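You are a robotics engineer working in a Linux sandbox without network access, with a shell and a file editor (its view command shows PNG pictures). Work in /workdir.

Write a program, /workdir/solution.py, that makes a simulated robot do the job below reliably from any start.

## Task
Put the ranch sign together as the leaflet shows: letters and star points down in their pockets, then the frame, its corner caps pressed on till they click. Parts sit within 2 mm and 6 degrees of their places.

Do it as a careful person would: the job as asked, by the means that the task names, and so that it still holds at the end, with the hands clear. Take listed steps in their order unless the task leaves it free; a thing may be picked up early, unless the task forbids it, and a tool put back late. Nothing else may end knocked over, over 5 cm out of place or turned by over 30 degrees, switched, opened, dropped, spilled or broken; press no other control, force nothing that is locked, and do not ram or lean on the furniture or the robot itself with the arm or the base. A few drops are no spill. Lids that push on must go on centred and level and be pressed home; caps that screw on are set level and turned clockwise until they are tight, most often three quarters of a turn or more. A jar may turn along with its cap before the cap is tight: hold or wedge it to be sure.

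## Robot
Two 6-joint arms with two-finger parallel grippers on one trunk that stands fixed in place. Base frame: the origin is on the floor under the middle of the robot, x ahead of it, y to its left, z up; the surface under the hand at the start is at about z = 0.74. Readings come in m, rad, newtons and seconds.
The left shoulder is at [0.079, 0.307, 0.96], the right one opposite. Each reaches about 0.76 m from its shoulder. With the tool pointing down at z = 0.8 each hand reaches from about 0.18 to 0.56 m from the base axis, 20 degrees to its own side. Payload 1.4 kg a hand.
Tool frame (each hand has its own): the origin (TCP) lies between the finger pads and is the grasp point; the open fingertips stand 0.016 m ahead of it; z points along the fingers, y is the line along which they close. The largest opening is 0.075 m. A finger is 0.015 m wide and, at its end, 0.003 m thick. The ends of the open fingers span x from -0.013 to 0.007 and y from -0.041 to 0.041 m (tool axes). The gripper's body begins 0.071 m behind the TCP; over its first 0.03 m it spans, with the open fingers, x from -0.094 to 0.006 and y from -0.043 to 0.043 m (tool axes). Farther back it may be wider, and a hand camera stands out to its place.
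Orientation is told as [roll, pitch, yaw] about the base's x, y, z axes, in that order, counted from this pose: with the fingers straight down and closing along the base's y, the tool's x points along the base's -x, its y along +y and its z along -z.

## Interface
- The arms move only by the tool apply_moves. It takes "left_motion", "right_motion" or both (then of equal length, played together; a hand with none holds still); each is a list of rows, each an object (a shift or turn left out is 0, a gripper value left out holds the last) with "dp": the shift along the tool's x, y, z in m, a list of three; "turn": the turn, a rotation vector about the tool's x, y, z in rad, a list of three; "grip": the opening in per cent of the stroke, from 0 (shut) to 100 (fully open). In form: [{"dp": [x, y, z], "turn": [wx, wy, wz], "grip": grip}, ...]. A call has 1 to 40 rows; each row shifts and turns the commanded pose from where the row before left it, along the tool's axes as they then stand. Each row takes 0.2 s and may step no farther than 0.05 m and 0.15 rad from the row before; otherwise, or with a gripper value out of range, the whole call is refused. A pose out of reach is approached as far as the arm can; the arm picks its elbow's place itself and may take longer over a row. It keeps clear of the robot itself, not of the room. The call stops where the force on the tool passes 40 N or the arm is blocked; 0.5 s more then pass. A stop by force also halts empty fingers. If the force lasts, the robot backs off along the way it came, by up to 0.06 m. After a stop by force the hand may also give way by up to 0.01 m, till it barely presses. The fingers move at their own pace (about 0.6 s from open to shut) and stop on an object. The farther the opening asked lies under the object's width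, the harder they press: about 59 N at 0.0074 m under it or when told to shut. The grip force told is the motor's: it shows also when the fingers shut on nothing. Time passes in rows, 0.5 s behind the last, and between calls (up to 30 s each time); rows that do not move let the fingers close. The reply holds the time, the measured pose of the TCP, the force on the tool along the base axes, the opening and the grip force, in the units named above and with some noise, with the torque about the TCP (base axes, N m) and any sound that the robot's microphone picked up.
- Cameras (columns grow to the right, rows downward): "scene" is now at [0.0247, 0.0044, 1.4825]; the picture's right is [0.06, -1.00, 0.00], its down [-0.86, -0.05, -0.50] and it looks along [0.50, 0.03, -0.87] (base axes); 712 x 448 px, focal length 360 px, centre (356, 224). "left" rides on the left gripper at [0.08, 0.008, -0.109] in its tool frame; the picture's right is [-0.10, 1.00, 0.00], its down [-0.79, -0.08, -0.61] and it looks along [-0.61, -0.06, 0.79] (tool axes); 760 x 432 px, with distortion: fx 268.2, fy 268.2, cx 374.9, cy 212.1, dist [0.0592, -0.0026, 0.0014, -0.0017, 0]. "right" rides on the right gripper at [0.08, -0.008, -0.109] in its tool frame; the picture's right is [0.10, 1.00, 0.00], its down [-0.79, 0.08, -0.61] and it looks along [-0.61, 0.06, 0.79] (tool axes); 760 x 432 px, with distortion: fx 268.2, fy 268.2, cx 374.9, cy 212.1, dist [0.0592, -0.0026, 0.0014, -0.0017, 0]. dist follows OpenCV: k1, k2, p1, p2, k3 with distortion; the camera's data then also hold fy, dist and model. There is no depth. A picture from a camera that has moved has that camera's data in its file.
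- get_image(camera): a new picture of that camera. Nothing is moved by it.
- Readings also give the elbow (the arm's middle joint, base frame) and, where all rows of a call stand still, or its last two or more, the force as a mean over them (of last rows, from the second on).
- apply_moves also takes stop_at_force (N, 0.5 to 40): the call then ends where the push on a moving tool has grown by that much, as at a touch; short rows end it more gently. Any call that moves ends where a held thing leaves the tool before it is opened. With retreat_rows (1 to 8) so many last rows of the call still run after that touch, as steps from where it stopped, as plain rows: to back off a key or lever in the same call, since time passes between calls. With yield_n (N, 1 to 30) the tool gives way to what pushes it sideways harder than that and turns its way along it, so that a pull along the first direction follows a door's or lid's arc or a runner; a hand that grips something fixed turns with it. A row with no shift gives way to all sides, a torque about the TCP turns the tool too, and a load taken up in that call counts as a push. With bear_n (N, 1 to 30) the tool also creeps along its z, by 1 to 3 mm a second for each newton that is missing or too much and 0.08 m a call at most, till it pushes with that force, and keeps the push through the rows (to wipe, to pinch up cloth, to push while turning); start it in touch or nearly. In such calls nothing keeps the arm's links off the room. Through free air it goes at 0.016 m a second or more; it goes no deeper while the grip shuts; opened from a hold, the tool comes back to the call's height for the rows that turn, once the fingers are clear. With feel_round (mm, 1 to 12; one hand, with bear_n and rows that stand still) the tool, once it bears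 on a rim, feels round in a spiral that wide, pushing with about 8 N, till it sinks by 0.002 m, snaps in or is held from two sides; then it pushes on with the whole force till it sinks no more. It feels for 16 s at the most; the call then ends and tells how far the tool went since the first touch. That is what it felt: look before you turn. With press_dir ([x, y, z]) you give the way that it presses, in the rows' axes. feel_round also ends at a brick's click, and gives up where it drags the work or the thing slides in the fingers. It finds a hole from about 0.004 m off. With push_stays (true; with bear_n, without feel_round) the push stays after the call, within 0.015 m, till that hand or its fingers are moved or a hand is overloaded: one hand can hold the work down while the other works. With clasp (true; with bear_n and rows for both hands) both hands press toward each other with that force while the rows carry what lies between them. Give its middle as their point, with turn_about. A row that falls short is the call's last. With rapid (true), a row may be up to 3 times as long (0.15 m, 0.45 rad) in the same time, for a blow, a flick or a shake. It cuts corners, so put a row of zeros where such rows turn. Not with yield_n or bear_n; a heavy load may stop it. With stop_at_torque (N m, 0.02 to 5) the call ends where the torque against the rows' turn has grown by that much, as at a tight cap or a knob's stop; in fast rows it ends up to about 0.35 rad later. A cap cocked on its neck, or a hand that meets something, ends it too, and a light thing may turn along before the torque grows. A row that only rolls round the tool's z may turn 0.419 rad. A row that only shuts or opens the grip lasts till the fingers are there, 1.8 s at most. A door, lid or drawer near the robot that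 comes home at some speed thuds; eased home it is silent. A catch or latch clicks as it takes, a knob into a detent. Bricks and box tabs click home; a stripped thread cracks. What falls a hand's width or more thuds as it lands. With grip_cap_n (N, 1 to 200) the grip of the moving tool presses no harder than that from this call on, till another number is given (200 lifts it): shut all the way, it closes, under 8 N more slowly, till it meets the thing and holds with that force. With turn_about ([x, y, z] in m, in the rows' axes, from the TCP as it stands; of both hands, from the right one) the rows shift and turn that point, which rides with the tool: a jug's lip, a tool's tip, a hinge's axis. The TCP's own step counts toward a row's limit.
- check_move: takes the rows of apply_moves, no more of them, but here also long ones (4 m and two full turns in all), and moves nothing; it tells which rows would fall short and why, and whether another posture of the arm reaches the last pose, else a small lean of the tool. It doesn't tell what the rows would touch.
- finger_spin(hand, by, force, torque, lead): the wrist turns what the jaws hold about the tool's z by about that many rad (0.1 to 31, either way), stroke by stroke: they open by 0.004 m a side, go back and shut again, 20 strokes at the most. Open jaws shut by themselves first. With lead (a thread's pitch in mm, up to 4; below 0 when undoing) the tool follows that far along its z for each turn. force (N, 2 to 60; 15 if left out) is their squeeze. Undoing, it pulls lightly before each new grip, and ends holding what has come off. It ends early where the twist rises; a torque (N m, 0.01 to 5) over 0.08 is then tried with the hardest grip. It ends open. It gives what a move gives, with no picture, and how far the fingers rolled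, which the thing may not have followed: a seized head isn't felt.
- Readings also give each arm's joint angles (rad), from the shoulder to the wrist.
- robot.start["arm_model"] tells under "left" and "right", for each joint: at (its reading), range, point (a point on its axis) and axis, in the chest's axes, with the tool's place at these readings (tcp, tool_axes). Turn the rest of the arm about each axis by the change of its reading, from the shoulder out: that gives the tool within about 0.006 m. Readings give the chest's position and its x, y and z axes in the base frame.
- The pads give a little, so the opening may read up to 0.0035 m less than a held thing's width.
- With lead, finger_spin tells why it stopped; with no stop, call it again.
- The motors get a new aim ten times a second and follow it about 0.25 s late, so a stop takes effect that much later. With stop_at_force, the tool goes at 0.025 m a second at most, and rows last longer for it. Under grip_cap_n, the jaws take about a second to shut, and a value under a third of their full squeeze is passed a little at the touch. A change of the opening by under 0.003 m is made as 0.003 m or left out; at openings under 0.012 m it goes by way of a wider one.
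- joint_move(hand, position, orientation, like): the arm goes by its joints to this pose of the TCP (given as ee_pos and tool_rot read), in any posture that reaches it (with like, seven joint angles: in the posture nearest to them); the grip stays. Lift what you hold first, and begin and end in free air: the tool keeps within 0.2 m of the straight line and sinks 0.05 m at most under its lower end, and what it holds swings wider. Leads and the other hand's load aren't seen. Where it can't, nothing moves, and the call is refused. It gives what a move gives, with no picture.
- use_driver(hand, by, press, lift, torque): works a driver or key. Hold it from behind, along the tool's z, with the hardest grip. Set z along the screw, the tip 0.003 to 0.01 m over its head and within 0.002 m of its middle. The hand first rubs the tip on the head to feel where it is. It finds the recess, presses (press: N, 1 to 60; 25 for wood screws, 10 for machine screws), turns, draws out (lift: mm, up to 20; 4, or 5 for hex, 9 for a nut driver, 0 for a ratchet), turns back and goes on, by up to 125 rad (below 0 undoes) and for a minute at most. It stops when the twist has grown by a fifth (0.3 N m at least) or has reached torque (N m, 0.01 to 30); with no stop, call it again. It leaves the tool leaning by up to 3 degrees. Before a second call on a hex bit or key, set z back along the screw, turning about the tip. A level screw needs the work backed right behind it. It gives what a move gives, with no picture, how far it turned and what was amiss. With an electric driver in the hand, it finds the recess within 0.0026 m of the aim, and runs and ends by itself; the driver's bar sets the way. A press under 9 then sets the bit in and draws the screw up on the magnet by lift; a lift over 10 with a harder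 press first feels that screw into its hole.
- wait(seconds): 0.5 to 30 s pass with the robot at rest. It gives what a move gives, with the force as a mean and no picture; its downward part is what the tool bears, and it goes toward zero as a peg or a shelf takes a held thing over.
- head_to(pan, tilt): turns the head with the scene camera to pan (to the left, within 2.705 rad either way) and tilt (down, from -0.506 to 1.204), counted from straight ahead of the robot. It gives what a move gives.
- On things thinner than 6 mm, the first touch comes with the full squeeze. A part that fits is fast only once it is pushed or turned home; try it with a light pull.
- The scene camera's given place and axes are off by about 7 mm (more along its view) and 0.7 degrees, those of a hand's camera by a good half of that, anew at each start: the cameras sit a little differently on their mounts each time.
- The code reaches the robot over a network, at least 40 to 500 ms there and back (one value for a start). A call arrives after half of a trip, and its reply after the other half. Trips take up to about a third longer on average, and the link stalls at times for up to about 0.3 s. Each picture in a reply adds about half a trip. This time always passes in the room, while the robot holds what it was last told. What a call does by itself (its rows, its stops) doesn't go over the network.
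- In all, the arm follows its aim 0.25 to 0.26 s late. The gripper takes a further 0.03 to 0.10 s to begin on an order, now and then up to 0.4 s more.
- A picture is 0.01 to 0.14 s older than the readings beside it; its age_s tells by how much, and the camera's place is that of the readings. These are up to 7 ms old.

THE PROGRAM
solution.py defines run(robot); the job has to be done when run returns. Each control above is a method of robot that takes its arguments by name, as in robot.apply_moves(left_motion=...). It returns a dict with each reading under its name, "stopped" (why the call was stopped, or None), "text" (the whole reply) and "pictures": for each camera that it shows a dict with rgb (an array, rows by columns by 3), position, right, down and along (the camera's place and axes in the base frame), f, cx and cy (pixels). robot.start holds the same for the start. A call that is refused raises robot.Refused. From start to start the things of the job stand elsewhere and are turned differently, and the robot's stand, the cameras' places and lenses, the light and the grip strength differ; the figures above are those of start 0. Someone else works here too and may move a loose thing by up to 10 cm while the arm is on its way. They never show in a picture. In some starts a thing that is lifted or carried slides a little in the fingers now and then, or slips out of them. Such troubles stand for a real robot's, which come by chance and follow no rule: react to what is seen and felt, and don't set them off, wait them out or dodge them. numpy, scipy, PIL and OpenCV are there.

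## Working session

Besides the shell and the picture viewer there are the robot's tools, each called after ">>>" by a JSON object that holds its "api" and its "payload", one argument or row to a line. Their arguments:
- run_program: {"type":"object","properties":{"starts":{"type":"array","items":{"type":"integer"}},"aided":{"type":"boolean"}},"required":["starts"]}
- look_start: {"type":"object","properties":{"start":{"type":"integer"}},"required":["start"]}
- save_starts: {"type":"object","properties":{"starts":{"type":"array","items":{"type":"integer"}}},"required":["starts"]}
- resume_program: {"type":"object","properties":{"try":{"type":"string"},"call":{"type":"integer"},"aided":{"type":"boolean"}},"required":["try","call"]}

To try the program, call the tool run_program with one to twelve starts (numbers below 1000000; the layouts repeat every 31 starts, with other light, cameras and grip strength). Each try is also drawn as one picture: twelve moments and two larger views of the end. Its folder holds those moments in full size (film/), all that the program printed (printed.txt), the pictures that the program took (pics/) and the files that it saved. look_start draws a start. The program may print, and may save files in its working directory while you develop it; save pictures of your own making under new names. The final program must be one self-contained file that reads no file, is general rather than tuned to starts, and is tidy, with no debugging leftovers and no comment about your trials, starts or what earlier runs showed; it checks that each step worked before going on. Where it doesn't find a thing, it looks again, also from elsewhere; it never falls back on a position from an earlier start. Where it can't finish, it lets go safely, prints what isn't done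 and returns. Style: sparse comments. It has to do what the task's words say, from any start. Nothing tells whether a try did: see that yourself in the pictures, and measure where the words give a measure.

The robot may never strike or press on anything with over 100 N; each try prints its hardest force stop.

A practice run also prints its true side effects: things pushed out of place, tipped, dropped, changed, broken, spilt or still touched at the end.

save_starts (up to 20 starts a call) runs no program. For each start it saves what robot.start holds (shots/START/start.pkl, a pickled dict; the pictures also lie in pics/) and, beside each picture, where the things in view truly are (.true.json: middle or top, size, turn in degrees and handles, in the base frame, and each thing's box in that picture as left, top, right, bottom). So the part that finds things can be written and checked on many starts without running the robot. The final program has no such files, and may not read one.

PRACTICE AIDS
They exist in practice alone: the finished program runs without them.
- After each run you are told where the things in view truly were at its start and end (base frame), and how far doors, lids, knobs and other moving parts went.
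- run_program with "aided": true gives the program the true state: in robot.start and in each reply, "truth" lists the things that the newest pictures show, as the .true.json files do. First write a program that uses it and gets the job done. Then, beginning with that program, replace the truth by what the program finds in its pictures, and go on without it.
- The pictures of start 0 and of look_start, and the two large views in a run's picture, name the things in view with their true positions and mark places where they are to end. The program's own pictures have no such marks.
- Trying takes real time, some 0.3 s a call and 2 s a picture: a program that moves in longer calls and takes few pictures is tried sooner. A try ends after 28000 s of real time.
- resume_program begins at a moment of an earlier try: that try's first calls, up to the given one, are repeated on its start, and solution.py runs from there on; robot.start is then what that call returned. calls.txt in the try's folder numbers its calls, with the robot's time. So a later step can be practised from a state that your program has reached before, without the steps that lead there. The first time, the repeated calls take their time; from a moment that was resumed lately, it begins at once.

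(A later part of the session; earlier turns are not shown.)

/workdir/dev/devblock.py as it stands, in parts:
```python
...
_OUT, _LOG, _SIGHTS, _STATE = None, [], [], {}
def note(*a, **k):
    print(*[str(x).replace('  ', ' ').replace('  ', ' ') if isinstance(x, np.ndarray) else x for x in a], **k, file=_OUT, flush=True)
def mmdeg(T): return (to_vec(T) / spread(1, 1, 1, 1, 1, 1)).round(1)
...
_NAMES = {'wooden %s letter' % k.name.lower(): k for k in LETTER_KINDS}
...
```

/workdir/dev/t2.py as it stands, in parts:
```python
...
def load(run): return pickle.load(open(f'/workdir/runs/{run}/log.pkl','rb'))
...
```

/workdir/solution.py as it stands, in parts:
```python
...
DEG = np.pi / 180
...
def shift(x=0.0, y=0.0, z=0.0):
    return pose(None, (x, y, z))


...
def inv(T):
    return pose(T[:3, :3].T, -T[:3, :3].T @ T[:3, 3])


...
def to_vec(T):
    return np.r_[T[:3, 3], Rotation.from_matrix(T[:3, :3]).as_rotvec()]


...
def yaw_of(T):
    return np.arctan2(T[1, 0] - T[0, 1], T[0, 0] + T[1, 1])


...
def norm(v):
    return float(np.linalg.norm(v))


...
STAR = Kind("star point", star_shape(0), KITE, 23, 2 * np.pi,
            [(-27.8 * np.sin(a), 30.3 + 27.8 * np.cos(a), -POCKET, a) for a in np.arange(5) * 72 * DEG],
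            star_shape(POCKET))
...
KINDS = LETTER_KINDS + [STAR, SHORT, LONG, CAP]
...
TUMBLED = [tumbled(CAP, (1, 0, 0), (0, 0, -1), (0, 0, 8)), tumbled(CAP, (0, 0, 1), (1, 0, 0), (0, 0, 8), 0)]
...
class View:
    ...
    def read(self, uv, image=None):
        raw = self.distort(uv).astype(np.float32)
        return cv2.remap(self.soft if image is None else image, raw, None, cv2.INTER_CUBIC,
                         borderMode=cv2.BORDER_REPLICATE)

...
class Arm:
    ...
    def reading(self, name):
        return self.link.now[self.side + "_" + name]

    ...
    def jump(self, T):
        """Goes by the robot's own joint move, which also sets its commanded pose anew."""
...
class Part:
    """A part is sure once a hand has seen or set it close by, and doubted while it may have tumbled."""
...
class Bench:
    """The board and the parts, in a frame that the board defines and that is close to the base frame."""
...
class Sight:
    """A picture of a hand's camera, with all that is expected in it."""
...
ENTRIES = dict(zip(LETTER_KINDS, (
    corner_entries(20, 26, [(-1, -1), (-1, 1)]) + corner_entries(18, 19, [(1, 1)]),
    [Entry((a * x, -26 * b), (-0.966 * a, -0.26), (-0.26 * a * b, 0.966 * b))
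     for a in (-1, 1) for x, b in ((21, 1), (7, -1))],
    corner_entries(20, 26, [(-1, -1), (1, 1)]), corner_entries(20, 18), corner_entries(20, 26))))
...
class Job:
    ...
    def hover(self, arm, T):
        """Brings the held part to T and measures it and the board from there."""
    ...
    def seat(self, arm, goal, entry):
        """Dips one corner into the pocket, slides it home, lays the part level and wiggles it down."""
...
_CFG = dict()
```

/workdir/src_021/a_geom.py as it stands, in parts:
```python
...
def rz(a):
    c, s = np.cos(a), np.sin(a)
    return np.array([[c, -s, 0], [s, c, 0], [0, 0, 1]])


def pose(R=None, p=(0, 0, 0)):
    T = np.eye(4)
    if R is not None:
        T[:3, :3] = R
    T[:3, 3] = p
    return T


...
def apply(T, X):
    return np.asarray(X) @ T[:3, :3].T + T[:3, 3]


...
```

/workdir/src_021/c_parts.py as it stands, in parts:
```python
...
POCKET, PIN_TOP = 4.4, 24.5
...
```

```bash
cd /workdir; cat src/f_bench.py; cat dev/build.py; cat dev/rp.py
```

```text
# ---------------------------------------------------------------- what lies where

class Part:
    """A part is sure once a hand has seen or set it close by, and doubted while it may have tumbled."""

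    def __init__(self, kind, T):
        self.kind, self.T, self.shown, self.place = kind, T, T, None
        self.sure, self.doubted = False, False

    @property
    def shape(self):
        return self.kind.shape if self.place is None else self.kind.sunk


def alike(a, b):
    return a.kind.whole is b.kind.whole and norm((a.T - b.T)[:2, 3]) < 0.015


def outline_at(outline, T):
    return outline @ T[:2, :2].T + T[:2, 3]


class Block:
    """A convex obstacle with upright sides, under a level top and perhaps a slope (normal, offset)."""

    def __init__(self, corners, top, slope=None, give=0.0):
        P = self.corners = hull(np.array(corners, float))
        n = (np.roll(P, -1, 0) - P)[:, ::-1] * (1, -1)
        self.normals = n / np.linalg.norm(n, axis=1, keepdims=True)
        self.offsets, self.top, self.slope = (self.normals * P).sum(1) - give, top, slope

    def beside(self, X):
        return (X[..., :2] @ self.normals.T - self.offsets).max(-1)

    def gap(self, X):
        gap = np.maximum(self.beside(X), X[..., 2] - self.top)
        return gap if self.slope is None else np.maximum(gap, X @ self.slope[0] - self.slope[1])


def level(T, z=None):
    return flat(T[0, 3], T[1, 3], T[2, 3] if z is None else z, yaw_of(T))


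class Bench:
    """The board and the parts, in a frame that the board defines and that is close to the base frame."""

    def __init__(self, board):
        self.board, self.parts, self.others, self.leaflet, self.ruled_out = board, [], [], None, []

    def goal(self, kind, place):
        return self.board @ kind.places[place]

    def placed(self, kind):
        return {p.place: p for p in self.parts if p.kind is kind and p.place is not None}

    def loose(self, kinds=KINDS):
        return [p for p in self.parts if p.kind.whole in kinds and p.place is None]

    def open_places(self, kind):
        return [k for k in range(len(kind.places)) if k not in self.placed(kind)]

    def lacking(self, kinds):
        return [kind for kind in kinds for _ in self.open_places(kind)]

    def floor(self, xy):
        u, v = np.abs(apply(inv(self.board), (xy[0], xy[1], 0))[:2])
        tops = [p.T[2, 3] + p.kind.height for p in self.parts if p.place is not None and p.kind in RAILS
                and (np.abs(apply(inv(p.T), (xy[0], xy[1], 0))[:2]) < p.kind.outline.max(0)).all()]
        return max(tops + [FACE_Z if u < 0.160 and v < 0.114 else TABLE_Z])

    def blocks(self, without=None):
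        B = self.board
        blocks = [Block(outline_at(box(179, 133) * MM, B), FACE_Z - 0.008),
                  Block(outline_at(box(160, 114) * MM, B), FACE_Z - 0.001),
                  Block(box(0.165, 0.43), 0.895),
                  Block(outline_at(box(0.1, 1) + (0.76, 0), B), 2.0)]
        blocks += [Block(outline_at(circle(4, x, y, 8) * MM, B), FACE_Z + PIN_TOP * MM) for x, y in PINS]
        blocks += [Block(outline_at(p.kind.outline, p.T), p.T[2, 3] + min(p.kind.height, 0.018),
                         give=0.002 * (p.place is not None)) for p in self.parts if p is not without]
        return blocks + self.others + [self.leaflet] * bool(self.leaflet)

    def scenery(self, camera, without=None):
        """Shapes in painting order as (shape, pose in the camera's frame, part); True stands for the board."""
        eye, back = camera[:3, 3], inv(camera)
        rank = {SHORT: 1, LONG: 2, CAP: 4}
        rows = [(-1, 0, BOARD, self.board, True)]
        rows += [(0 if p.place is None else rank.get(p.kind, 0), -norm(p.T[:3, 3] - eye), p.shape, p.T, p)
                 for p in self.parts if p is not without]
        for x, y in PINS:
            foot = 16 if int(y < 0) in self.placed(LONG) else 8 if int(x < 0) in self.placed(SHORT) else 0
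            rows.append((3, 0, PIN[foot], self.board @ shift(x * MM, y * MM), True))
        return [(shape, back @ T, owner) for _, _, shape, T, owner in sorted(rows, key=lambda r: r[:2])]


class Sight:
    """A picture of a hand's camera, with all that is expected in it."""

    def __init__(self, bench, arm):
        self.bench, self.arm, self.body = bench, arm, arm.body
        self.view = arm.picture()
        self.hand = [gripper_shape(outlines, arm.sign, arm.width) for outlines in (FINGERS, PALM)]
        keep_sight(self)  #DEV

    def expected(self, camera):
        arm, hand = self.arm, inv(self.body.mount())
        rows = self.bench.scenery(camera, arm.held) + [(self.hand[0], hand, arm)]
        if arm.held:
            rows.append((arm.held.shape, hand @ arm.grasp, arm.held))
        return [r for r in rows + [(self.hand[1], hand, arm)]
                if r[2] is arm or self.view.inside(self.view.project(apply(r[1], r[0].V)), -150).any()]

    def fit(self, owners, frame, cov, reaches, gap=2.0, camera=None):
        rows = self.expected(self.body.camera() if camera is None else camera)
        moving = [k for k, r in enumerate(rows) if any(r[2] is o for o in owners)]
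        if not moving:
            return Fit(frame)
        return self.view.fit([r[:2] for r in rows], moving, frame, cov, reaches, gap)

    def own_hand(self):
        """Learns where the lens sits from the gripper's outline."""
        body, hand = self.body, inv(self.body.mount())
        fit = self.view.fit([(shape, hand) for shape in self.hand], [0, 1], np.eye(4),
                            spread(2.5, 2.5, 4, 0.3, 0.3, 0.3), (24, 10, 3, 2))
        if fit.share > 0.5:
            seen = body.mount()
            noise = fit.cov + np.diag(spread(0.2, 0.2, 0.4, 0.06, 0.06, 0.06) ** 2)
            body.learn(lambda z: inv(body.mount(z)) @ seen, fit.T, noise)
        return fit.share > 0.5

    def board(self, tries=2):
        """Finds the board and learns from it where the arm is."""
        body, board = self.body, self.bench.board

        def seen(z):
            return inv(body.camera(z)) @ board

        cov = 2 * body.doubt(seen) + np.diag(spread(0.5, 0.5, 0.5, 0.1, 0.1, 0.1) ** 2)
        root, rng, best = np.linalg.cholesky(cov), np.random.default_rng(1), Fit(None)
        owners = [True] + [p for p in self.bench.parts if p.place is not None]
        unsure = np.sqrt(np.trace(cov[:3, :3])) > 0.008
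        for k in range(tries):
            frame = seen(body.z) @ to_pose(0.6 * (k > 0) * root @ rng.standard_normal(6))
            reaches = (40, 20, 8, 3, 2) if unsure else (20, 8, 3, 2) if k else (8, 3, 2)
            fit = self.fit(owners, frame, cov * (1 + 3 * (k > 0)), reaches, 4.0, board @ inv(frame))
            if fit.share > best.share and fit.count > 80:
                best = fit
            if best.share > 0.55:
                break
        before = body.hand(body.q)  #DEV
        found = best.share > 0.42 or best.share > 0.33 and best.count > 450
        if found:
            body.learn(seen, best.T, 2 * best.cov)
        note('b%.2f/%d' % (best.share, best.count), *(('d%.1f' % (1e3 * norm((body.hand(body.q) - before)[:3, 3])),) if best.count else ()), end=' ')  #DEV
        return found

    def lying(self, part):
        """Finds the marked part, and learns where it lies."""
        body = self.body

        def seen(z):
            return inv(body.camera(z)) @ body.marked(z)

        part.T, frame = body.marked(), seen(body.z)
        cov = 2 * body.doubt(seen) + np.diag(spread(0.7, 0.7, 0.7, 0.3, 0.3, 0.5 * bool(part.kind.period) + 0.01) ** 2)
        loose = 2 * np.sqrt(cov[:2, :2].trace() / 2 + cov[5, 5] * part.kind.radius ** 2 / 4)
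        reach = int(np.clip(loose * self.view.f / max(frame[2, 3], 0.1), 8, 36))
        fit = self.fit([part], frame, cov, (reach, 8, 3, 2)[int(reach < 12):])
        if fit.share > 0.4:
            ray = inv(frame)[:3, 3]
            noise = 2 * fit.cov + np.diag(spread(0.3, 0.3, 0.3, 2, 2, 0.5) ** 2)
            noise[:3, :3] += np.outer(ray, ray) * 0.025 ** 2
            body.learn(seen, fit.T, noise)
        note('p%.2f/%d' % (fit.share, fit.count), mmdeg(inv(part.T) @ body.marked())[[0, 1, 5]], end=' ')  #DEV
        part.T = body.marked()
        return fit.share > 0.4

    def recognise(self, part):
        """Tries each way that the part may lie or lean, and takes on the one that shows best."""
        camera, whole, floor = self.body.camera(), part.kind.whole, self.bench.floor(part.T[:2, 3])
        step, turn = (np.pi, 2) if whole in RAILS else (30 * DEG, 12)

        def attempt(kind, T, lift, tilt):
            part.kind, part.T = kind, T
            sigma = spread(5, 5, lift, tilt, tilt / (1 + 3 * (whole in RAILS)), turn if kind.period else 0.01)
            fit = self.fit([part], inv(camera) @ T, sigma, (20, 8, 3, 2))
            return fit.share * fit.count / (fit.count + 15), kind, camera @ fit.T

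        start = level(part.T, floor)
        tries = [attempt(kind, start @ pose(rz(yaw)), 2, 1.5) for kind in [whole] + TUMBLED if kind.whole is whole
                 for yaw in np.arange(0, kind.period or 1e-6, step)]
        tries.sort(key=lambda row: -row[0])
        score, kind, T = tries[0]
        T = level(T, floor)
        note('r', [(round(s, 2), ([whole] + TUMBLED).index(k)) for s, k, _ in tries[:4]], end=' ')  #DEV
        if score < 0.66:
            leaning = max((attempt(k, shift(z=up) @ U, 5, 12) for _, k, U in tries[:4] for up in (0, 0.008)), key=lambda row: row[0])
            note('lean %.2f' % leaning[0], round(tilt_of(leaning[2]) / DEG), end=' ')  #DEV
            if leaning[0] > score + 0.08:
                score, kind, T = leaning
        part.kind, part.T = kind, T
        return score > 0.42

    def in_hand(self):
        """Finds the held part between the pads, where it was taken or where it has slid to."""
        arm, mount = self.arm, self.body.mount()
        fits, arm.grasp = [], arm.taken
        for sigma, reaches in ((spread(1.5, 0.5, 1.5, 0.7, 2, 1), (8, 3, 2)), (spread(6, 1, 6, 2, 10, 3), (24, 8, 3, 2))):
            fits.append(self.fit([arm.held], inv(mount) @ arm.taken, carried(sigma, arm.taken), reaches))
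            if fits[0].share > 0.65:
                break
        slid = fits[-1].share > fits[0].share + 0.1
        fit = fits[int(slid)]
        note('h' + '|'.join('%.2f' % f.share for f in fits), mmdeg(mount @ fit.T @ inv(arm.taken)), end=' ')  #DEV
        if fit.share > 0.25:
            arm.grasp = mount @ fit.T
            if slid:
                arm.taken = arm.grasp

    def rise(self, part):
        """How far the part's highest corner stands above its place, and the pose in which it shows."""
        kind, camera = part.kind, self.body.camera()
        frame, half = inv(camera) @ part.T, np.abs(kind.outline).max(0)
        sigma = np.r_[0.0004, 0.0004, 0.003, np.minimum(0.003 / half[::-1], 0.07), 0.0004 / kind.radius]
        fit = self.fit([part], frame, sigma, (8, 3, 2))
        rise = apply(inv(frame) @ fit.T, np.insert(kind.outline, 2, 0, 1))[:, 2].max()
        note('s%.2f/%d rise %.1f' % (fit.share, fit.count, rise * 1e3), end=' ')  #DEV
        return (rise, camera @ fit.T) if fit.share > (0.35 if kind in RAILS else 0.52) else (np.inf, part.T)
import glob,sys,re
src=''.join(open(f).read() for f in sorted(glob.glob('/workdir/src/*.py')))
if sys.argv[1]=='final':
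    src=''.join(l for l in src.splitlines(True) if not l.rstrip().endswith('#DEV')).replace('dev_stages(STAGES)','STAGES').replace('except Trouble as trouble:  #','except Trouble:  #')
else:
    src="import os\nos.environ['OMP_NUM_THREADS']=os.environ['OPENBLAS_NUM_THREADS']='1'\n"+src+open('/workdir/dev/devblock.py').read()+'_CFG = dict(%s)\n'%(sys.argv[2] if len(sys.argv)>2 else '')
open('/workdir/solution.py','w').write(src); compile(src,'solution.py','exec'); print(len(src.splitlines()),'lines')
from common import *
KN={k.name:k for k in KINDS}; KN.update(enumerate(KINDS+TUMBLED))
_c={}
def data(run):
    if run not in _c: _c[run]=pickle.load(open(f'/workdir/runs/{run}/log.pkl','rb'))
    return _c[run]
def pic(run,n):
    l=data(run)['log'][n-1]; (c,p),=l['reply']['pictures'].items(); p=dict(p)
    k=sum(l['name']=='get_image' for l in data(run)['log'][:n-1])
    f=sorted((f for f in glob.glob(f'/workdir/runs/{run}/pics/*.png') if '/000_' not in f),key=lambda f:int(f.split('/')[-1].split('_')[0]))[k]; assert f.endswith(c+'.png')
    p['rgb']=cv2.imread(f)[...,::-1]; return p
class FA:
    at=Arm.at
def sight(run,n):
    s=[s for s in data(run)['sights'] if s['n']==n][0]
    b=Bench(s['board'])
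    for name,T,place in s['parts']: p=Part(KN[name],T); p.place=place; b.parts.append(p)
    a=FA(); a.side=s['side']; a.sign=1 if a.side=='left' else -1; a.body=Body(a.sign); a.body.z,a.body.P,a.body.q,a.body.spot=s['z'].copy(),s['P'].copy(),s['q'],s['spot']
    a.width,a.grasp,a.taken=s['width'],s['grasp'],s['taken']; a.held=None if s['held'] is None else b.parts[s['held']]
    v=View(pic(run,n)); a.picture=lambda:v
    return Sight(b,a)
def show(S,scale=1,roi=None): return overlay(S.view,[r[:2] for r in S.expected(S.body.camera())],scale,roi)
if __name__=='__main__':
    t=[]; opt=dict(n=2,scale=.85,roi=None,board=True,hand=True,raw=False); opt.update(eval('dict(%s)'%(sys.argv[2] if len(sys.argv)>2 else '')))
    for run,idx in eval(sys.argv[1]):
        for n in idx:
            S=sight(run,n)
            if opt['board']: S.board()
            if opt['hand'] and S.arm.held: S.in_hand()
            if opt['raw']: t.append(label(overlay(S.view,[],opt['scale'],opt['roi']),f'{run} {n}'))
            t.append(label(show(S,opt['scale'],opt['roi']),f'{run} {n}'))
    save('a',montage(t,opt['n']))
```

```bash
cd /workdir; cat src/c_parts.py
```

```text
# ---------------------------------------------------------------- the kit (mm; x right and y up on the sign)

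TABLE_Z, FACE_Z = 0.74, 0.7575
POCKET, PIN_TOP = 4.4, 24.5
PINS = box(149, 103)
LETTERS = {
    "R": ([(-20, -26), (-9, -26), (-9, -6), (-2, -6), (7.5, -26), (20, -26), (10, -4.2), (18, 2), (18, 19),
           (11, 26), (-20, 26)], [[(-9, 4.6), (7.2, 4.6), (7.2, 15.8), (-9, 15.8)]]),
    "A": ([(-21, -26), (-9.7, -26), (-7, -16), (7, -16), (9.7, -26), (21, -26), (7, 26), (-7, 26)],
          [[(-4.7, -6.4), (4.7, -6.4), (0.8, 9), (-0.8, 9)]]),
    "N": ([(-20, -26), (-9, -26), (-9, 2), (-7, 2), (8, -26), (20, -26), (20, 26), (9, 26), (9, -2), (7, -2),
           (-8, 26), (-20, 26)], []),
    "C": ([(-20, -18), (-12, -26), (12, -26), (20, -18), (20, -8), (9, -8), (9, -15), (-9, -15), (-9, 15),
           (9, 15), (9, 8), (20, 8), (20, 18), (12, 26), (-12, 26), (-20, 18)], []),
    "H": ([(-20, -26), (-9, -26), (-9, -5.5), (9, -5.5), (9, -26), (20, -26), (20, 26), (9, 26), (9, 5.5),
           (-9, 5.5), (-9, 26), (-20, 26)], []),
}
KITE = np.array([(0, -23.25), (10.85, -8.1), (1.05, 23.5), (-1.05, 23.5), (-10.85, -8.1)])
KITE_POCKET = np.array([(0, -23.6), (11.13, -8.05), (0, 27.1), (-11.13, -8.05)])
WOOD, WOOD_SIDE, BORE, IRON = (235, 175, 100), (130, 85, 40), (70, 40, 20), (50, 48, 46)


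def grown(outline, by):
    P = np.array(outline, float)
    n = (np.roll(P, -1, 0) - P)[:, ::-1] * (1, -1)
    n /= np.linalg.norm(n, axis=1, keepdims=True)
    m = np.roll(n, 1, 0)
    return P + by * (n + m) / (1 + (n * m).sum(1, keepdims=True))


def letter_shape(name, foot):
    return Shape().prism(LETTERS[name][0], foot, 18, (235, 220, 185), (125, 95, 55), 0, LETTERS[name][1])


def star_shape(foot):
    s = Shape()
    low, high, apex = s.ring(KITE, foot), s.ring(KITE, 17.5), s.ring([(0, -8.2)], 22.8)[0]
    s.band(low, high, (120, 30, 25), 0)
    for k in range(len(KITE)):
        s.face([[high[k - 1], high[k], apex]], (190, 55, 45), 1)
    return s


def rail_shape(half, lap_on_top):
    s, holes = Shape(), [circle(4.4, x) for x in (11 - half, half - 11)]
    for z, layer in ((0, 0), (8, 2)):
        if (z > 0) == lap_on_top:
            s.prism(box(half, 11), z, z + 8, WOOD, WOOD_SIDE, layer, holes, None, BORE)
        else:
            s.prism(box(half - 22.3, 11), z, z + 8, WOOD, WOOD_SIDE, layer)
    return s


class Kind:
    """A sort of part. Its frame lies in the middle of its underside; period is its symmetry about z."""

    def __init__(self, name, shape, outline, height, period, places=(), sunk=None):
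        self.name, self.shape, self.period, self.whole = name, shape.done(), period, self
        self.sunk = sunk.done() if sunk else self.shape
        self.outline, self.height = np.array(outline, float) * MM, height * MM
        self.radius = np.linalg.norm(self.outline, axis=1).max()
        self.places = [flat(x * MM, y * MM, z * MM, yaw) for x, y, z, yaw in places]
        moments = cv2.moments(np.float32(outline))
        self.hub = np.array([moments["m10"], moments["m01"], 0]) / moments["m00"] * MM


def hull(points):
    return points[cv2.convexHull(np.float32(points), returnPoints=False)[:, 0]]


def tumbled(kind, down, onward, pinch, period=2 * np.pi):
    """The part lying with the side down underneath. Rolled over toward its -x, it gets to lie on the side onward."""
    z = -np.array(down) / norm(down)
    y = np.cross(onward, z) / norm(np.cross(onward, z))
    R, shape = np.array([np.cross(y, z), y, z]), Shape()
    V = kind.shape.V @ R.T
    origin = np.r_[(V.min(0) + V.max(0))[:2] / 2, V[:, 2].min()]
    shape.V, shape.faces = V - origin, list(kind.shape.faces)
    shape.face([list(np.flatnonzero(kind.shape.V[:, 2] == 0)[::-1])], shape.faces[0][1], 0)
    lie = Kind(kind.name, shape, hull(shape.V[:, :2] / MM), shape.V[:, 2].max() / MM, period)
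    lie.whole, lie.pinch = kind, (R @ pinch - origin / MM)[1]
    return lie


LETTER_KINDS = [Kind(name, letter_shape(name, 0), LETTERS[name][0], 18, 2 * np.pi / (1 + (name in "NH")),
                     [(51 * (k - 2), -53.62, -POCKET, 0)], letter_shape(name, POCKET))
                for k, name in enumerate(LETTERS)]
STAR = Kind("star point", star_shape(0), KITE, 23, 2 * np.pi,
            [(-27.8 * np.sin(a), 30.3 + 27.8 * np.cos(a), -POCKET, a) for a in np.arange(5) * 72 * DEG],
            star_shape(POCKET))
SHORT = Kind("short rail", rail_shape(114, False), box(114, 11), 16, np.pi,
             [(x, 0, 0, np.pi / 2) for x in (149, -149)])
LONG = Kind("long rail", rail_shape(160, True), box(160, 11), 16, np.pi, [(0, y, 0, 0) for y in (103, -103)])
CAP = Kind("cap", Shape().lathe([(9.9, 0), (9.9, 11.7), (8.6, 13.7), (5.2, 15.5), (0.5, 16)], IRON, IRON),
           circle(10), 16, 0, [(x, y, 16, 0) for x, y in PINS])
KINDS = LETTER_KINDS + [STAR, SHORT, LONG, CAP]
RAILS = (SHORT, LONG)
TUMBLED = [tumbled(CAP, (1, 0, 0), (0, 0, -1), (0, 0, 8)), tumbled(CAP, (0, 0, 1), (1, 0, 0), (0, 0, 8), 0)]
TUMBLED += [tumbled(STAR, down, onward, (0, y, 20)) for s in (-1, 1) for down, onward, y in (
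    ((0.955 * s, 0.296, 0), (0, 0, -1), -16), ((0.434 * s, 0.134, 0.891), (0.955 * s, 0.296, 0), -8.2))]


def board_shape():
    pockets = [grown(LETTERS[k.name][0], 0.27) + k.places[0][:2, 3] / MM for k in LETTER_KINDS]
    pockets += [KITE_POCKET @ T[:2, :2].T + T[:2, 3] / MM for T in STAR.places]
    s = Shape().prism(box(178.9, 132.8), -17.5, -8.4, (205, 150, 90), (120, 80, 40))
    s.face([s.ring(box(140, 95), -POCKET)], (160, 100, 55), 2)
    return s.prism(box(160, 114.2), -8.4, 0, (105, 72, 52), (40, 22, 12), 3, pockets, -POCKET).done()


def pin_shape(foot):
    return Shape().lathe([(4, foot), (4, PIN_TOP - 1), (3, PIN_TOP)], (130, 100, 55), (235, 195, 135)).done()


BOARD, PIN = board_shape(), {foot: pin_shape(foot) for foot in (0, 8, 16)}

# The left gripper's outlines as its camera sees them (tool axes, mm), each with the way it goes as the jaws open.
PALM = [(0, [(-0.1, -39.7, -70.7), (0.5, 42.9, -70.8), (-0.5, 42.9, -79.7), (-14.3, 52.2, -83.5),
             (-13.9, 53.2, -120), (-13.8, -47.8, -120), (-17.8, -47.1, -74.1), (2.4, -35.4, -75.6)]),
        (1, [(5.7, -35, -64.8), (7.9, -32.2, -64.5), (5.9, 23.9, -63.1), (4.1, 25.3, -69.1), (-23.5, 25.5, -69),
             (-18.2, -35.6, -70.2), (7.3, -34.9, -69.6)])]
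FINGERS = [(-1, [(6, -0.2, 15.6), (6.2, -2.8, 15.5), (6.6, -7.4, -12.1), (6.9, -24.7, -54.2), (7, -24.6, -62.3),
                 (-44.3, -24.6, -62.4), (-46.7, 5.2, -62.5), (-52.3, -1.9, -40.8), (-17.5, -0.2, 1.6),
                 (-4.5, 0, 15.5)]),
           (1, [(6.2, 0.1, 14.9), (-4.4, 0.1, 15.3), (-17.6, 0.1, 0.9), (-45.1, 1.9, -30.6), (-40.6, -2.4, -61.8),
                (4, 25.4, -69.2), (6.2, 23.7, -49.7), (6.7, 7.5, -12.2), (6.3, 2.7, 15.7)])]


def gripper_shape(outlines, sign, width):
    s = Shape()
    for way, line in outlines:
        P = (np.array(line) * MM + (0, way * width / 2, 0)) * (1, sign, 1)
        facing = np.cross(P, np.roll(P, -1, 0)).sum(0) @ (lens_place(sign)[:3, 3] - P.mean(0)) > 0
        s.face([s.points(P)[::1 if facing else -1]], (52, 50, 48), 0)
    return s.done()


def lens_place(sign):
    axes = [(-0.0979 * sign, 0.9952, 0), (-0.7862, -0.0774 * sign, -0.6131), (-0.6101, -0.06 * sign, 0.7901)]
    return tidy(pose(np.array(axes).T, (0.0803, 0.0079 * sign, -0.1088)))
```

```bash
cd /workdir/dev; python - <<'E'
import re,glob
for f in sorted(glob.glob('../runs/021_*/out.txt')):
    cur=None
    for l in open(f):
        m=re.match(r'\d+ (.*?) (left|right) lean (-?\d+) to (\w+)',l)
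        if m: cur=m.groups(); w=re.findall(r' w(-?[\d.]+)',l)
        if cur and cur[0]=='star point' and ' h0' in l and 'end' in l:
            print(f[12:19],cur[1][0],cur[2],cur[3],w,re.sub(r'.*?(b0\S+).*?(h0)',r'\1 \2',l.strip()))
E
```

```text
start62 l 0 1 ['-1.1', '-1.4'] b0.72/844 h0.70 [ 1.3 0.3 -1.2 0.3 -1.4 0.1] end [-0.5 -1.2 0.7 -0.1 0.2 0.1] HOME
start62 l 20 2 ['-0.8', '-1.4'] b0.64/1012 h0.52|0.50 [-0.4 -0.2 -0.9 0. -1.9 0.9] end [ 0.5 -2.5 4. -0.7 0. 0.2] FAIL
start62 l 20 2 ['-0.8', '-1.4'] b0.66/1073 h0.57|0.56 [-0.3 -0.1 -1.2 -0.1 -2.1 0.8] end [ 1.1 -2.5 3.5 -0.7 -0.4 0.4] FAIL
start62 l 20 2 ['-0.8', '-1.4'] b0.64/1044 h0.55|0.55 [-0.2 -0.1 -1.2 -0.1 -2. 0.8] end [ 1. -2.1 3.7 -0.6 -0.4 0.4] FAIL
start62 l 10 2 ['-1.1', '-1.4'] b0.68/1055 h0.72 [ 0.7 -0.1 -0.9 0.1 -1.3 0.3] end [ 0.4 -1. 0.5 -0.1 0.1 0.3] HOME
start62 l 0 3 ['-1.1', '-1.7'] b0.67/1190 h0.59|0.60 [ 1. 0.3 -0.6 0.5 -0.4 -0.8] end [-0.5 2.4 0.6 0.5 0.1 -0. ] HOME
start62 l 10 4 ['-1.1', '-1.4'] b0.65/1079 h0.61|0.60 [ 0.4 0.4 -0.7 0.2 -0.8 -0.1] end [ 0.6 2.9 1. 0.7 -0.1 -0.1] HOME
start62 l 20 0 [] b0.73/933 h0.47|0.48 [-0.7 0.4 1. 0.6 0. 0.4] end [ 0.8 1.9 1.8 0.3 -0.5 0.1] HOME
start64 l 0 3 [] b0.67/1067 h0.48|0.47 [-0.2 0.1 -0.3 -0.2 -0.4 -0.3] end [-1.3 2.9 1.2 0.5 -0.1 0.1] HOME
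start64 l 10 4 ['-0.9', '-1.5'] b0.75/1137 h0.56|0.57 [ 0.3 -0.2 -2.1 0.2 -1.2 -0.3] end [ 0.9 0.5 4.1 0.3 -0.2 0.1] FAIL
start64 l 10 4 ['-0.9', '-1.5'] b0.76/1166 h0.56|0.57 [ 0.2 -0.2 -1.8 0.3 -1.1 -0.2] end [ 1.1 2.9 3.5 0.8 -0.1 0.2] FAIL
start64 l 10 4 ['-0.9', '-1.5'] b0.75/1157 h0.59|0.56 [ 0.3 -0.1 -2. 0.3 -1. -0.6] end [ 1.3 1.2 4. 0.4 -0.2 0.2] FAIL
start64 l 20 4 ['-1.1', '-1.5'] b0.81/1110 h0.37|0.39 [ 0. 0. 0.9 0.5 -0.7 0.1] end [ 0.6 2.3 -1. 0.4 -0.2 -0.2] HOME
start64 l 10 2 ['-1.1', '-1.5'] b0.76/1052 h0.68 [ 0.5 -0.2 1. 0.6 -1.5 -1.1] end [-0.1 -0.7 -1.3 -0.1 0.3 0.5] HOME
start64 r 28 1 ['-0.9', '-1.5'] b0.71/1008 h0.59|0.60 [-2.8 -0.1 2.4 -0.1 -0.4 -0.2] end [ 0.4 1.4 -0.2 0.3 -0.3 0.3] HOME
start64 l 20 0 ['-1.1', '-1.5'] b0.72/935 h0.46|0.46 [-0.3 -0.4 1.7 0.1 -0.1 -0. ] end [ 0.4 2.4 -1.1 0.2 -0.3 0.3] HOME
start69 l -15 1 ['-0.8', '-1.6'] b0.78/1171 h0.30|0.42 [ -1.2 0.1 3.3 0.4 -12. 0.5] end [-0. -1.1 -0.6 -0.2 0.1 0.4] HOME
start69 l -15 1 ['-0.8', '-1.6'] b0.79/1172 h0.27|0.37 [ 1.7 -0. 1.9 0.5 -1.9 -0.5] end [-0.4 1.9 -2.1 0.4 0.1 0.1] HOME
start69 l 20 0 ['-0.8', '-1.6'] b0.77/852 h0.59|0.56 [-0. -0.2 -1.4 -0.9 -0.3 -1. ] end [ 0.4 1.8 1.4 0.4 -0.5 0.4] HOME
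start69 l 35 4 ['-0.8', '-1.6'] b0.65/937 h0.72 [-1. 0.2 0.8 0.2 -0. 0. ] end [ 0.9 2.1 0.7 0.4 -0.1 0.1] HOME
start69 l 28 2 ['-0.8', '-1.6'] b0.70/1193 h0.48|0.48 [ 0.7 0. -0.1 0.2 -0.9 0.7] end [ 0.9 -2.2 1.5 -0.6 -0. -0. ] HOME
start69 l 20 3 [] b0.74/1352 h0.38|0.38 [-0.3 0.1 0.2 -0.2 -0.6 -0.3] end [-0.2 -3.3 -0.3 0.5 0.1 0.1] HOME
start74 r 0 4 ['-1.0', '-1.5'] b0.70/990 h0.60|0.63 [-1.9 0.3 2. 0.8 -2.1 -0.3] end [-0.9 0.8 -0.1 0.3 -0.1 -0.1] HOME
start74 r 10 0 ['-1.0', '-1.5'] b0.80/844 h0.56|0.57 [-1.8 0.7 2.3 0.3 -0.2 -0.3] end [-1.3 3.6 -2.1 0.6 0.2 -0.1] HOME
start74 l 10 3 [] b0.76/1352 h0.71 [ 0. 0.2 -0. 0.2 -1.7 -0.8] end [-1. 0.9 2.6 0.3 0.3 0.5] FAIL
start74 l 10 3 [] b0.78/1317 h0.67 [-0. 0.1 0.1 0.4 -1.8 -0.6] end [-1.1 0.8 2.8 0.4 0.4 0.3] FAIL
start74 l 10 3 [] b0.76/1315 h0.69 [-0.1 0.1 0.2 0.4 -1.8 -0.6] end [-1.4 0.3 3. 0.2 0.4 0.1] FAIL
start74 l 20 3 ['-0.9', '-1.5'] b0.71/1259 h0.36|0.36 [-1.4 0. 1.6 -0. -1.1 -0.1] end [-0.8 -2.3 0.6 -0.3 0.3 0.4] HOME
start74 r 0 2 ['-0.9', '-1.5'] b0.67/1247 h0.56|0.54 [-1.7 -0.3 2. -0.2 -0.8 -0.7] end [ 1.5 0.8 -1.2 0.3 -0.1 0. ] HOME
start74 r 20 1 ['-0.9', '-1.5'] b0.59/961 h0.37|0.36 [-2.4 -0. 2.3 0.3 -1.5 -0.5] end [-0.3 5.6 4.9 0.9 -0. 0.3] FAIL
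start74 r 20 1 ['-0.9', '-1.5'] b0.59/963 h0.36|0.38 [-2.4 -0.1 2.2 0.2 -1.4 -0.5] end [-0.6 2.3 1.2 0.1 -0.2 0.2] HOME
start81 r 28 3 ['-1.0', '-1.6'] b0.71/1220 h0.37|0.38 [-1.1 0.1 2.3 0.4 -1.3 -0.2] end [ 1. -3.1 -1. -0.5 0.2 0.3] HOME
start81 r 28 2 ['-0.8', '-1.3'] b0.68/1206 h0.33|0.35 [-0.3 -0. 1.3 -0.2 -0.6 0.2] end [ 1.9 -0.5 0.1 -0.1 -0.5 -0. ] HOME
start81 r 35 1 ['-0.8', '-1.3'] b0.61/719 h0.64|0.62 [-2.2 0. 3.1 -0.5 0.2 -1.1] end [ 0.5 4.3 4. 0.9 -1. 0.4] FAIL
start81 r 35 1 ['-0.8', '-1.3'] b0.61/720 h0.59|0.54 [-2.6 0. 3.8 -0.7 -0. -1.3] end [-0.4 4.1 3.3 1.1 -0.3 0.2] FAIL
start81 r 35 1 ['-0.8', '-1.3'] b0.64/753 h0.52|0.49 [-2.5 0.1 3.6 -0.6 0.1 -1. ] end [ 0.3 3.2 3.5 1.1 -0.4 0.2] FAIL
start81 r 28 1 ['-0.8', '-1.6'] b0.69/934 h0.65|0.65 [-0.8 -0.1 -0.1 -0.2 -0.5 -0.3] end [ 1.1 3.2 -0.5 1. -0.4 0.1] HOME
start81 r 28 0 ['-0.8', '-1.6'] b0.65/686 h0.38|0.41 [-2.3 0.1 2.4 -0.2 -0.7 -0.7] end [-0.9 2.4 -0.4 0.6 0.4 -0.3] HOME
start81 r 28 4 ['-0.8', '-1.3'] b0.76/1130 h0.44|0.44 [-2.9 0.2 1.9 0.4 0.2 0.7] end [-0.6 -2.2 -0.2 -0. 0.1 -0. ] HOME
start90 r -15 4 ['-0.8', '-1.2'] b0.68/979 h0.64|0.62 [-0.5 0.6 2.4 0.7 -0.6 -2.6] end [-0.6 2.3 0.4 0.8 0.3 -0.2] HOME
start90 r 20 3 ['-0.8', '-1.2'] b0.72/1241 h0.35|0.32 [-2.3 0.5 2.5 -0.1 -1.5 -0. ] end [-0.8 -1.5 0.9 -0.1 0.5 -0. ] HOME
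start90 r 28 0 ['-1.0', '-1.5'] b0.70/688 h0.67 [-2.1 0.5 2.2 0.6 0.4 -0.1] end [ 0.2 0.8 0.4 0.2 -0.2 -0.3] HOME
start90 r 0 2 ['-1.0', '-1.5'] b0.71/1357 h0.56|0.56 [-1.1 -0. 1.7 -0.3 -1. -0.1] end [-0.5 0.8 -0.3 -0.2 -0.1 0.3] HOME
start90 l 10 1 [] b0.70/935 h0.63|0.62 [ 0.7 0.4 -0.4 0.4 -0.8 0.1] end [ 1.3 0.3 -1.5 -0.1 0. 0.2] HOME
```

```bash
cd /workdir/dev; cat > xb.py <<'E'
# python xb.py RUN N expfile ["cfg"] : solution.py that restores the state of sight N and runs exp(job, arm, part)
import glob,sys,pickle,base64
run,n,exp=sys.argv[1],int(sys.argv[2]),sys.argv[3]
S=pickle.load(open(f'/workdir/runs/{run}/log.pkl','rb'))['sights']
s=[s for s in S if s['n']==n][0]
s={k:(v.tolist() if hasattr(v,'tolist') else v) for k,v in s.items()}; s['parts']=[(a,T.tolist(),None if p is None else int(p)) for a,T,p in s['parts']]
src=''.join(open(f).read() for f in sorted(glob.glob('/workdir/src/*.py')))
src="import os\nos.environ['OMP_NUM_THREADS']=os.environ['OPENBLAS_NUM_THREADS']='1'\n"+src+open('/workdir/dev/devblock.py').read()+'_CFG = dict(%s)\n'%(sys.argv[4] if len(sys.argv)>4 else '')
src+='_S = %r\n'%s+'''
def _run(robot):
    s = {k: np.array(v) if isinstance(v, list) and k != 'parts' else v for k, v in _S.items()}
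    job = Job(robot); b = job.bench = Bench(s['board'])
    for k, T, place in s['parts']:
        p = Part((KINDS + TUMBLED)[k], np.array(T)); p.place = place; p.sure = True; b.parts.append(p)
    arm = job.busy = [a for a in job.arms if a.side == s['side']][0]; job.ready.add(arm)
    arm.body.z, arm.body.P, arm.body.spot = s['z'], s['P'], s['spot']
    arm.grasp, arm.taken, arm.held = s['grasp'], s['taken'], None if s['held'] is None else b.parts[s['held']]
    arm.jump(shift(z=0.004) @ arm.at)
    exp(job, arm, arm.held)
def tru(part, goal, arm=None):
    T = [t for t in _LOG[-1]['reply'].get('truth', []) if _NAMES.get(t['name']) is part.kind.whole]
    return min(T, key=lambda t: norm(t['centre'] - (arm.at @ arm.grasp if arm else goal)[:3, 3])) if T else None
'''+open(exp).read()
open('/workdir/solution.py','w').write(src); compile(src,'solution.py','exec'); print('resume at',n-1)
E
cat > x1.py <<'E'
def exp(job, arm, part):
    now = arm.at @ arm.grasp
    goal = min((job.bench.goal(STAR, k) for k in range(5)), key=lambda T: norm(to_vec(inv(T) @ now)[3:]))
    entry = ENTRIES[STAR][0]
    work = arm.work
    def stepwise(steps):
        for st in steps[:6] + [None]:
            work([st] if st else steps[6:])
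            t = tru(part, goal, arm)
            note(mmdeg(inv(goal) @ arm.at @ arm.grasp), {k: v for k, v in t.items() if k in ('centre', 'tilt', 'turn', 'turn_deg', 'yaw')}, arm.reading('contact_force'))
            if st: Sight(job.bench, arm)
    for k in range(2):
        job.hover(arm, goal @ entry.hover); note(tru(part, goal, arm))
        arm.work = stepwise
        note(job.seat(arm, goal, entry), goal[:3, 3], yaw_of(goal) / DEG)
        arm.work = work
E
python xb.py 021_start62 149 x1.py
```

```text
resume at 148
```

>>> {"api": "resume_program", "payload": {
  "try": "021_start62",
  "call": 148,
  "aided": true
}}

```text
start 62: the program ran to its end; ended at 388 s after 33 calls; force stops 0; side effects: ranch board is still touched; ranch point3 is still touched; picture: runs/022_start62/film.png
truly, at the start (base frame, m): wooden r letter middle [0.388, -0.305, 0.749], turned -28.0 degrees; wooden a letter middle [0.414, -0.158, 0.749], turned 118.0 degrees; wooden n letter middle [0.496, -0.222, 0.749], turned 176.0 degrees; wooden c letter middle [0.298, 0.012, 0.749], turned -97.0 degrees; wooden h letter middle [0.301, -0.388, 0.749], turned 150.0 degrees; star point middle [0.457, -0.311, 0.751], turned -25.0 degrees; star point middle [0.548, -0.117, 0.751], turned -91.0 degrees; star point middle [0.667, -0.356, 0.751], turned 26.0 degrees; star point middle [0.335, -0.142, 0.751], turned -59.0 degrees; star point middle [0.688, -0.119, 0.751], turned 162.0 degrees; short frame rail middle [0.525, 0.33, 0.748], turned 180.0 degrees; long frame rail middle [0.531, 0.471, 0.748], turned 7.0 degrees; short frame rail middle [0.501, 0.373, 0.748], turned 1.0 degrees; long frame rail middle [0.551, 0.616, 0.748], turned -162.0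 degrees; corner cap middle [0.672, 0.037, 0.748], turned 157.0 degrees; corner cap middle [0.493, -0.39, 0.748], turned 66.0 degrees
truly, at the end (base frame, m): wooden r letter middle [0.431, 0.202, 0.762], turned -90.0 degrees; wooden a letter middle [0.431, 0.151, 0.762], turned -89.0 degrees; wooden n letter middle [0.431, 0.1, 0.762], turned 90.0 degrees; wooden c letter middle [0.431, 0.049, 0.762], turned -90.0 degrees; wooden h letter middle [0.431, -0.002, 0.762], turned -90.0 degrees; star point middle [0.457, -0.311, 0.751], turned -25.0 degrees; star point middle [0.524, 0.128, 0.764], turned -18.0 degrees; star point middle [0.667, -0.356, 0.751], turned 26.0 degrees; star point middle [0.492, 0.116, 0.769], turned 55.0 degrees; star point middle [0.688, -0.119, 0.751], turned 162.0 degrees; short frame rail middle [0.525, 0.33, 0.748], turned 180.0 degrees; long frame rail middle [0.551, 0.616, 0.748], turned -162.0 degrees; corner cap middle [0.672, 0.037, 0.748], turned 157.0 degrees; corner cap middle [0.493, -0.39, 0.748], turned 66.0 degrees; corner cap middle [0.309, -0.229, 0.748], turned -137.0 degrees; corner cap middle [0.653, -0.255, 0.748], turned 31.0 degrees
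```

```bash
cd /workdir/dev; cat ../runs/022_start62/out.txt | cut -c1-330; python rp.py "[('022_start62',[3,5,7,9,11,13])]" "n=3,scale=2,roi=(270,130,480,330),raw=False,board=False,hand=False"
```

```text
#4 b0.61/983 d2.5 h0.52|0.52 [-0.5 -0.1 -0.8 -0. -1.9 0.8] {'name': 'star point', 'centre': [0.486, 0.12, 0.79], 'size': [0.022, 0.046, 0.023], 'yaw': 54.0, 'tilt': 11, 'foot_top_z': [0.774, 0.806]}
[-0.7 7.1 8.6 12.2 -0.1 -0.3] {'centre': [0.485, 0.12, 0.775], 'yaw': 55.0, 'tilt': 13} [-0.7, 0.2, 0.8]
#6 [-0.6 7.8 5.2 12.5 0.1 -0. ] {'centre': [0.485, 0.12, 0.772], 'yaw': 55.0, 'tilt': 13} [-0.9, -0.2, 3.7]
#8 [-0.7 -2.7 4. 11.7 0.1 0.2] {'centre': [0.493, 0.115, 0.77], 'yaw': 55.0, 'tilt': 13} [-2.2, 2.1, 1.6]
#10 [-0.5 -2.5 3.2 11.8 -0. 0.2] {'centre': [0.493, 0.115, 0.77], 'yaw': 55.0, 'tilt': 13} [1.5, -0.2, 4.6]
#12 [ 0.9 -2.4 3.5 4.7 -0.4 -0.3] {'centre': [0.492, 0.116, 0.77], 'yaw': 54.0, 'tilt': 6} [0.5, -0.3, 2.3]
#14 [ 1.1 -1.6 2.5 -0. -0.3 -0.1] {'centre': [0.491, 0.116, 0.769], 'yaw': 55.0, 'tilt': 1} [0.8, -1.6, 4.5]
#16 [ 2. -2.8 3.5 -0.5 -0.1 0. ] {'centre': [0.492, 0.117, 0.769], 'yaw': 55.0, 'tilt': 0} [-0.4, -0.3, -0.7]
end [ 2. -2.8 3.5 -0.5 -0.1 0. ] False [0.508 0.105 0.753] 53.21011563240522
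#20 b0.61/992 d1.9 h0.52|0.53 [-0.3 -0.1 -1.2 -0.2 -1.9 0.7] {'name': 'star point', 'centre': [0.486, 0.122, 0.788], 'size': [0.022, 0.046, 0.023], 'yaw': 55.0, 'tilt': 13, 'foot_top_z': [0.771, 0.804]}
[ 0. 7.1 8. 12.2 0. 0. ] {'centre': [0.486, 0.12, 0.774], 'yaw': 55.0, 'tilt': 13} [-0.4, 0.5, 1.1]
#22 [-0.1 8.3 4.9 12.3 0. -0. ] {'centre': [0.485, 0.12, 0.772], 'yaw': 55.0, 'tilt': 13} [-2.3, 0.9, 2.7]
#24 [-0.3 -2.7 4.6 11.9 0.1 0.1] {'centre': [0.493, 0.115, 0.771], 'yaw': 55.0, 'tilt': 13} [-5.2, 3.2, 2.3]
#26 [-0.5 -2. 3.6 12. 0. 0.1] {'centre': [0.493, 0.115, 0.77], 'yaw': 55.0, 'tilt': 13} [-0.9, 1.4, 5.0]
#28 [ 1.3 -2.4 3.5 4.6 -0.3 -0.2] {'centre': [0.492, 0.116, 0.77], 'yaw': 54.0, 'tilt': 5} [-1.9, 2.1, 3.6]
#30 [ 0.8 -1.4 2.6 0.3 -0.4 -0. ] {'centre': [0.491, 0.116, 0.769], 'yaw': 54.0, 'tilt': 1} [2.0, -0.3, 5.9]
#32 [ 2.1 -2.7 3.8 -0.6 -0.2 0.1] {'centre': [0.492, 0.116, 0.769], 'yaw': 55.0, 'tilt': 0} [1.6, -1.2, 1.0]
end [ 2.1 -2.7 3.8 -0.6 -0.2 0.1] False [0.508 0.105 0.753] 53.21011563240522

real 74 cpu 2 clock 387.5Traceback (most recent call last):
  File "/workdir/dev/rp.py", line 27, in <module>
    S=sight(run,n)
  File "/workdir/dev/rp.py", line 15, in sight
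    s=[s for s in data(run)['sights'] if s['n']==n][0]
      ~~~~~~~~~~~~~~~~~~~~~~~~~~~~~~~~~~~~~~~~~~~~~^^^
IndexError: list index out of range
```

```bash
cd /workdir/dev; python rp.py "[('022_start62',[4,6,10,12,14,16])]" "n=3,scale=2.2,roi=(280,150,470,330),raw=False,board=False,hand=False"
```

```text
(no output)
```

View /workdir/view/a.png

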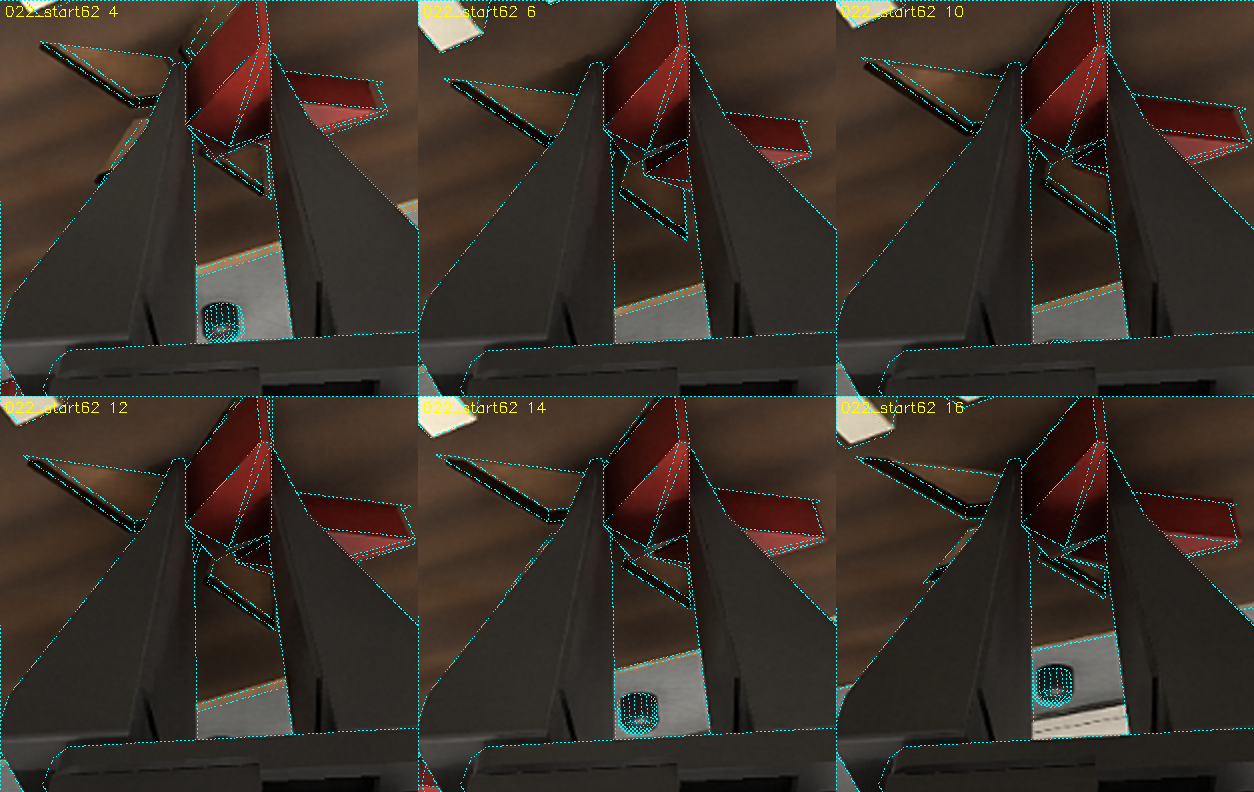

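```bash
cd /workdir/dev; cat > x2.py <<'E'
def seat2(self, arm, goal, entry, swing=2.5):
    back, corner, middle = inv(arm.grasp), apply(arm.grasp, entry.point), arm.grasp[:3, 3]
    axes = goal[:3, :3] @ np.array([-entry.across, -entry.along, (0, 0, -1), np.cross(entry.across, (0, 0, 1))]).T
    home = (0, 0, -POCKET, 0)
    steps = [(5, (1, 1, -1, 1), (0, 0, 0, 0), corner), (2, (1, 1, -1.2, 1), (0, 0, 2.5, 0), corner),
             (4, (0, 1, -2.5, 1), (3, 0.5, 2.5, 0), corner), (4, (0, 0, -4, 1), (1.5, 3.5, 3, 0), corner)]
    steps += [(rows, (0, 0, -POCKET, tilt, yaw), (2, 2, 4, 0), corner)
              for rows, tilt, yaw in ((3, 0.65, swing), (5, 0.5, -swing), (4, 0.3, 0.7 * swing))]
    steps += [(3, home, (0, 0, 5, 0), middle)]
    steps += [(2, (*home, yaw), (a, 0, 6, b), middle) for yaw, a, b in ((-2, 0, 2.5), (2, 0, -2.5))]
    steps += [(3, home, (0, 0, 1, 0), middle)]
    arm.work([(rows, goal @ entry.pose(*state) @ back, axes @ force, point) for rows, state, force, point in steps])
    note('end', mmdeg(inv(goal) @ arm.at @ arm.grasp), end=' ')
def exp(job, arm, part):
    now = arm.at @ arm.grasp
    goal = min((job.bench.goal(STAR, k) for k in range(5)), key=lambda T: norm(to_vec(inv(T) @ now)[3:]))
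    entry = ENTRIES[STAR][0]
    for yaw in _CFG['yaws']:
        for name, f in (('old', Job.seat), ('new', seat2)):
            job.hover(arm, goal @ entry.hover)
            f(job, arm, goal @ pose(rz(yaw * DEG)), entry)
            t = tru(part, goal, arm); note('RES', name, yaw, t['centre'], t['yaw'], t['tilt'])
E
python xb.py 021_start62 149 x2.py "yaws=(-4,-3,-2,-1,0,1,2,3)"
```

```text
resume at 148
```

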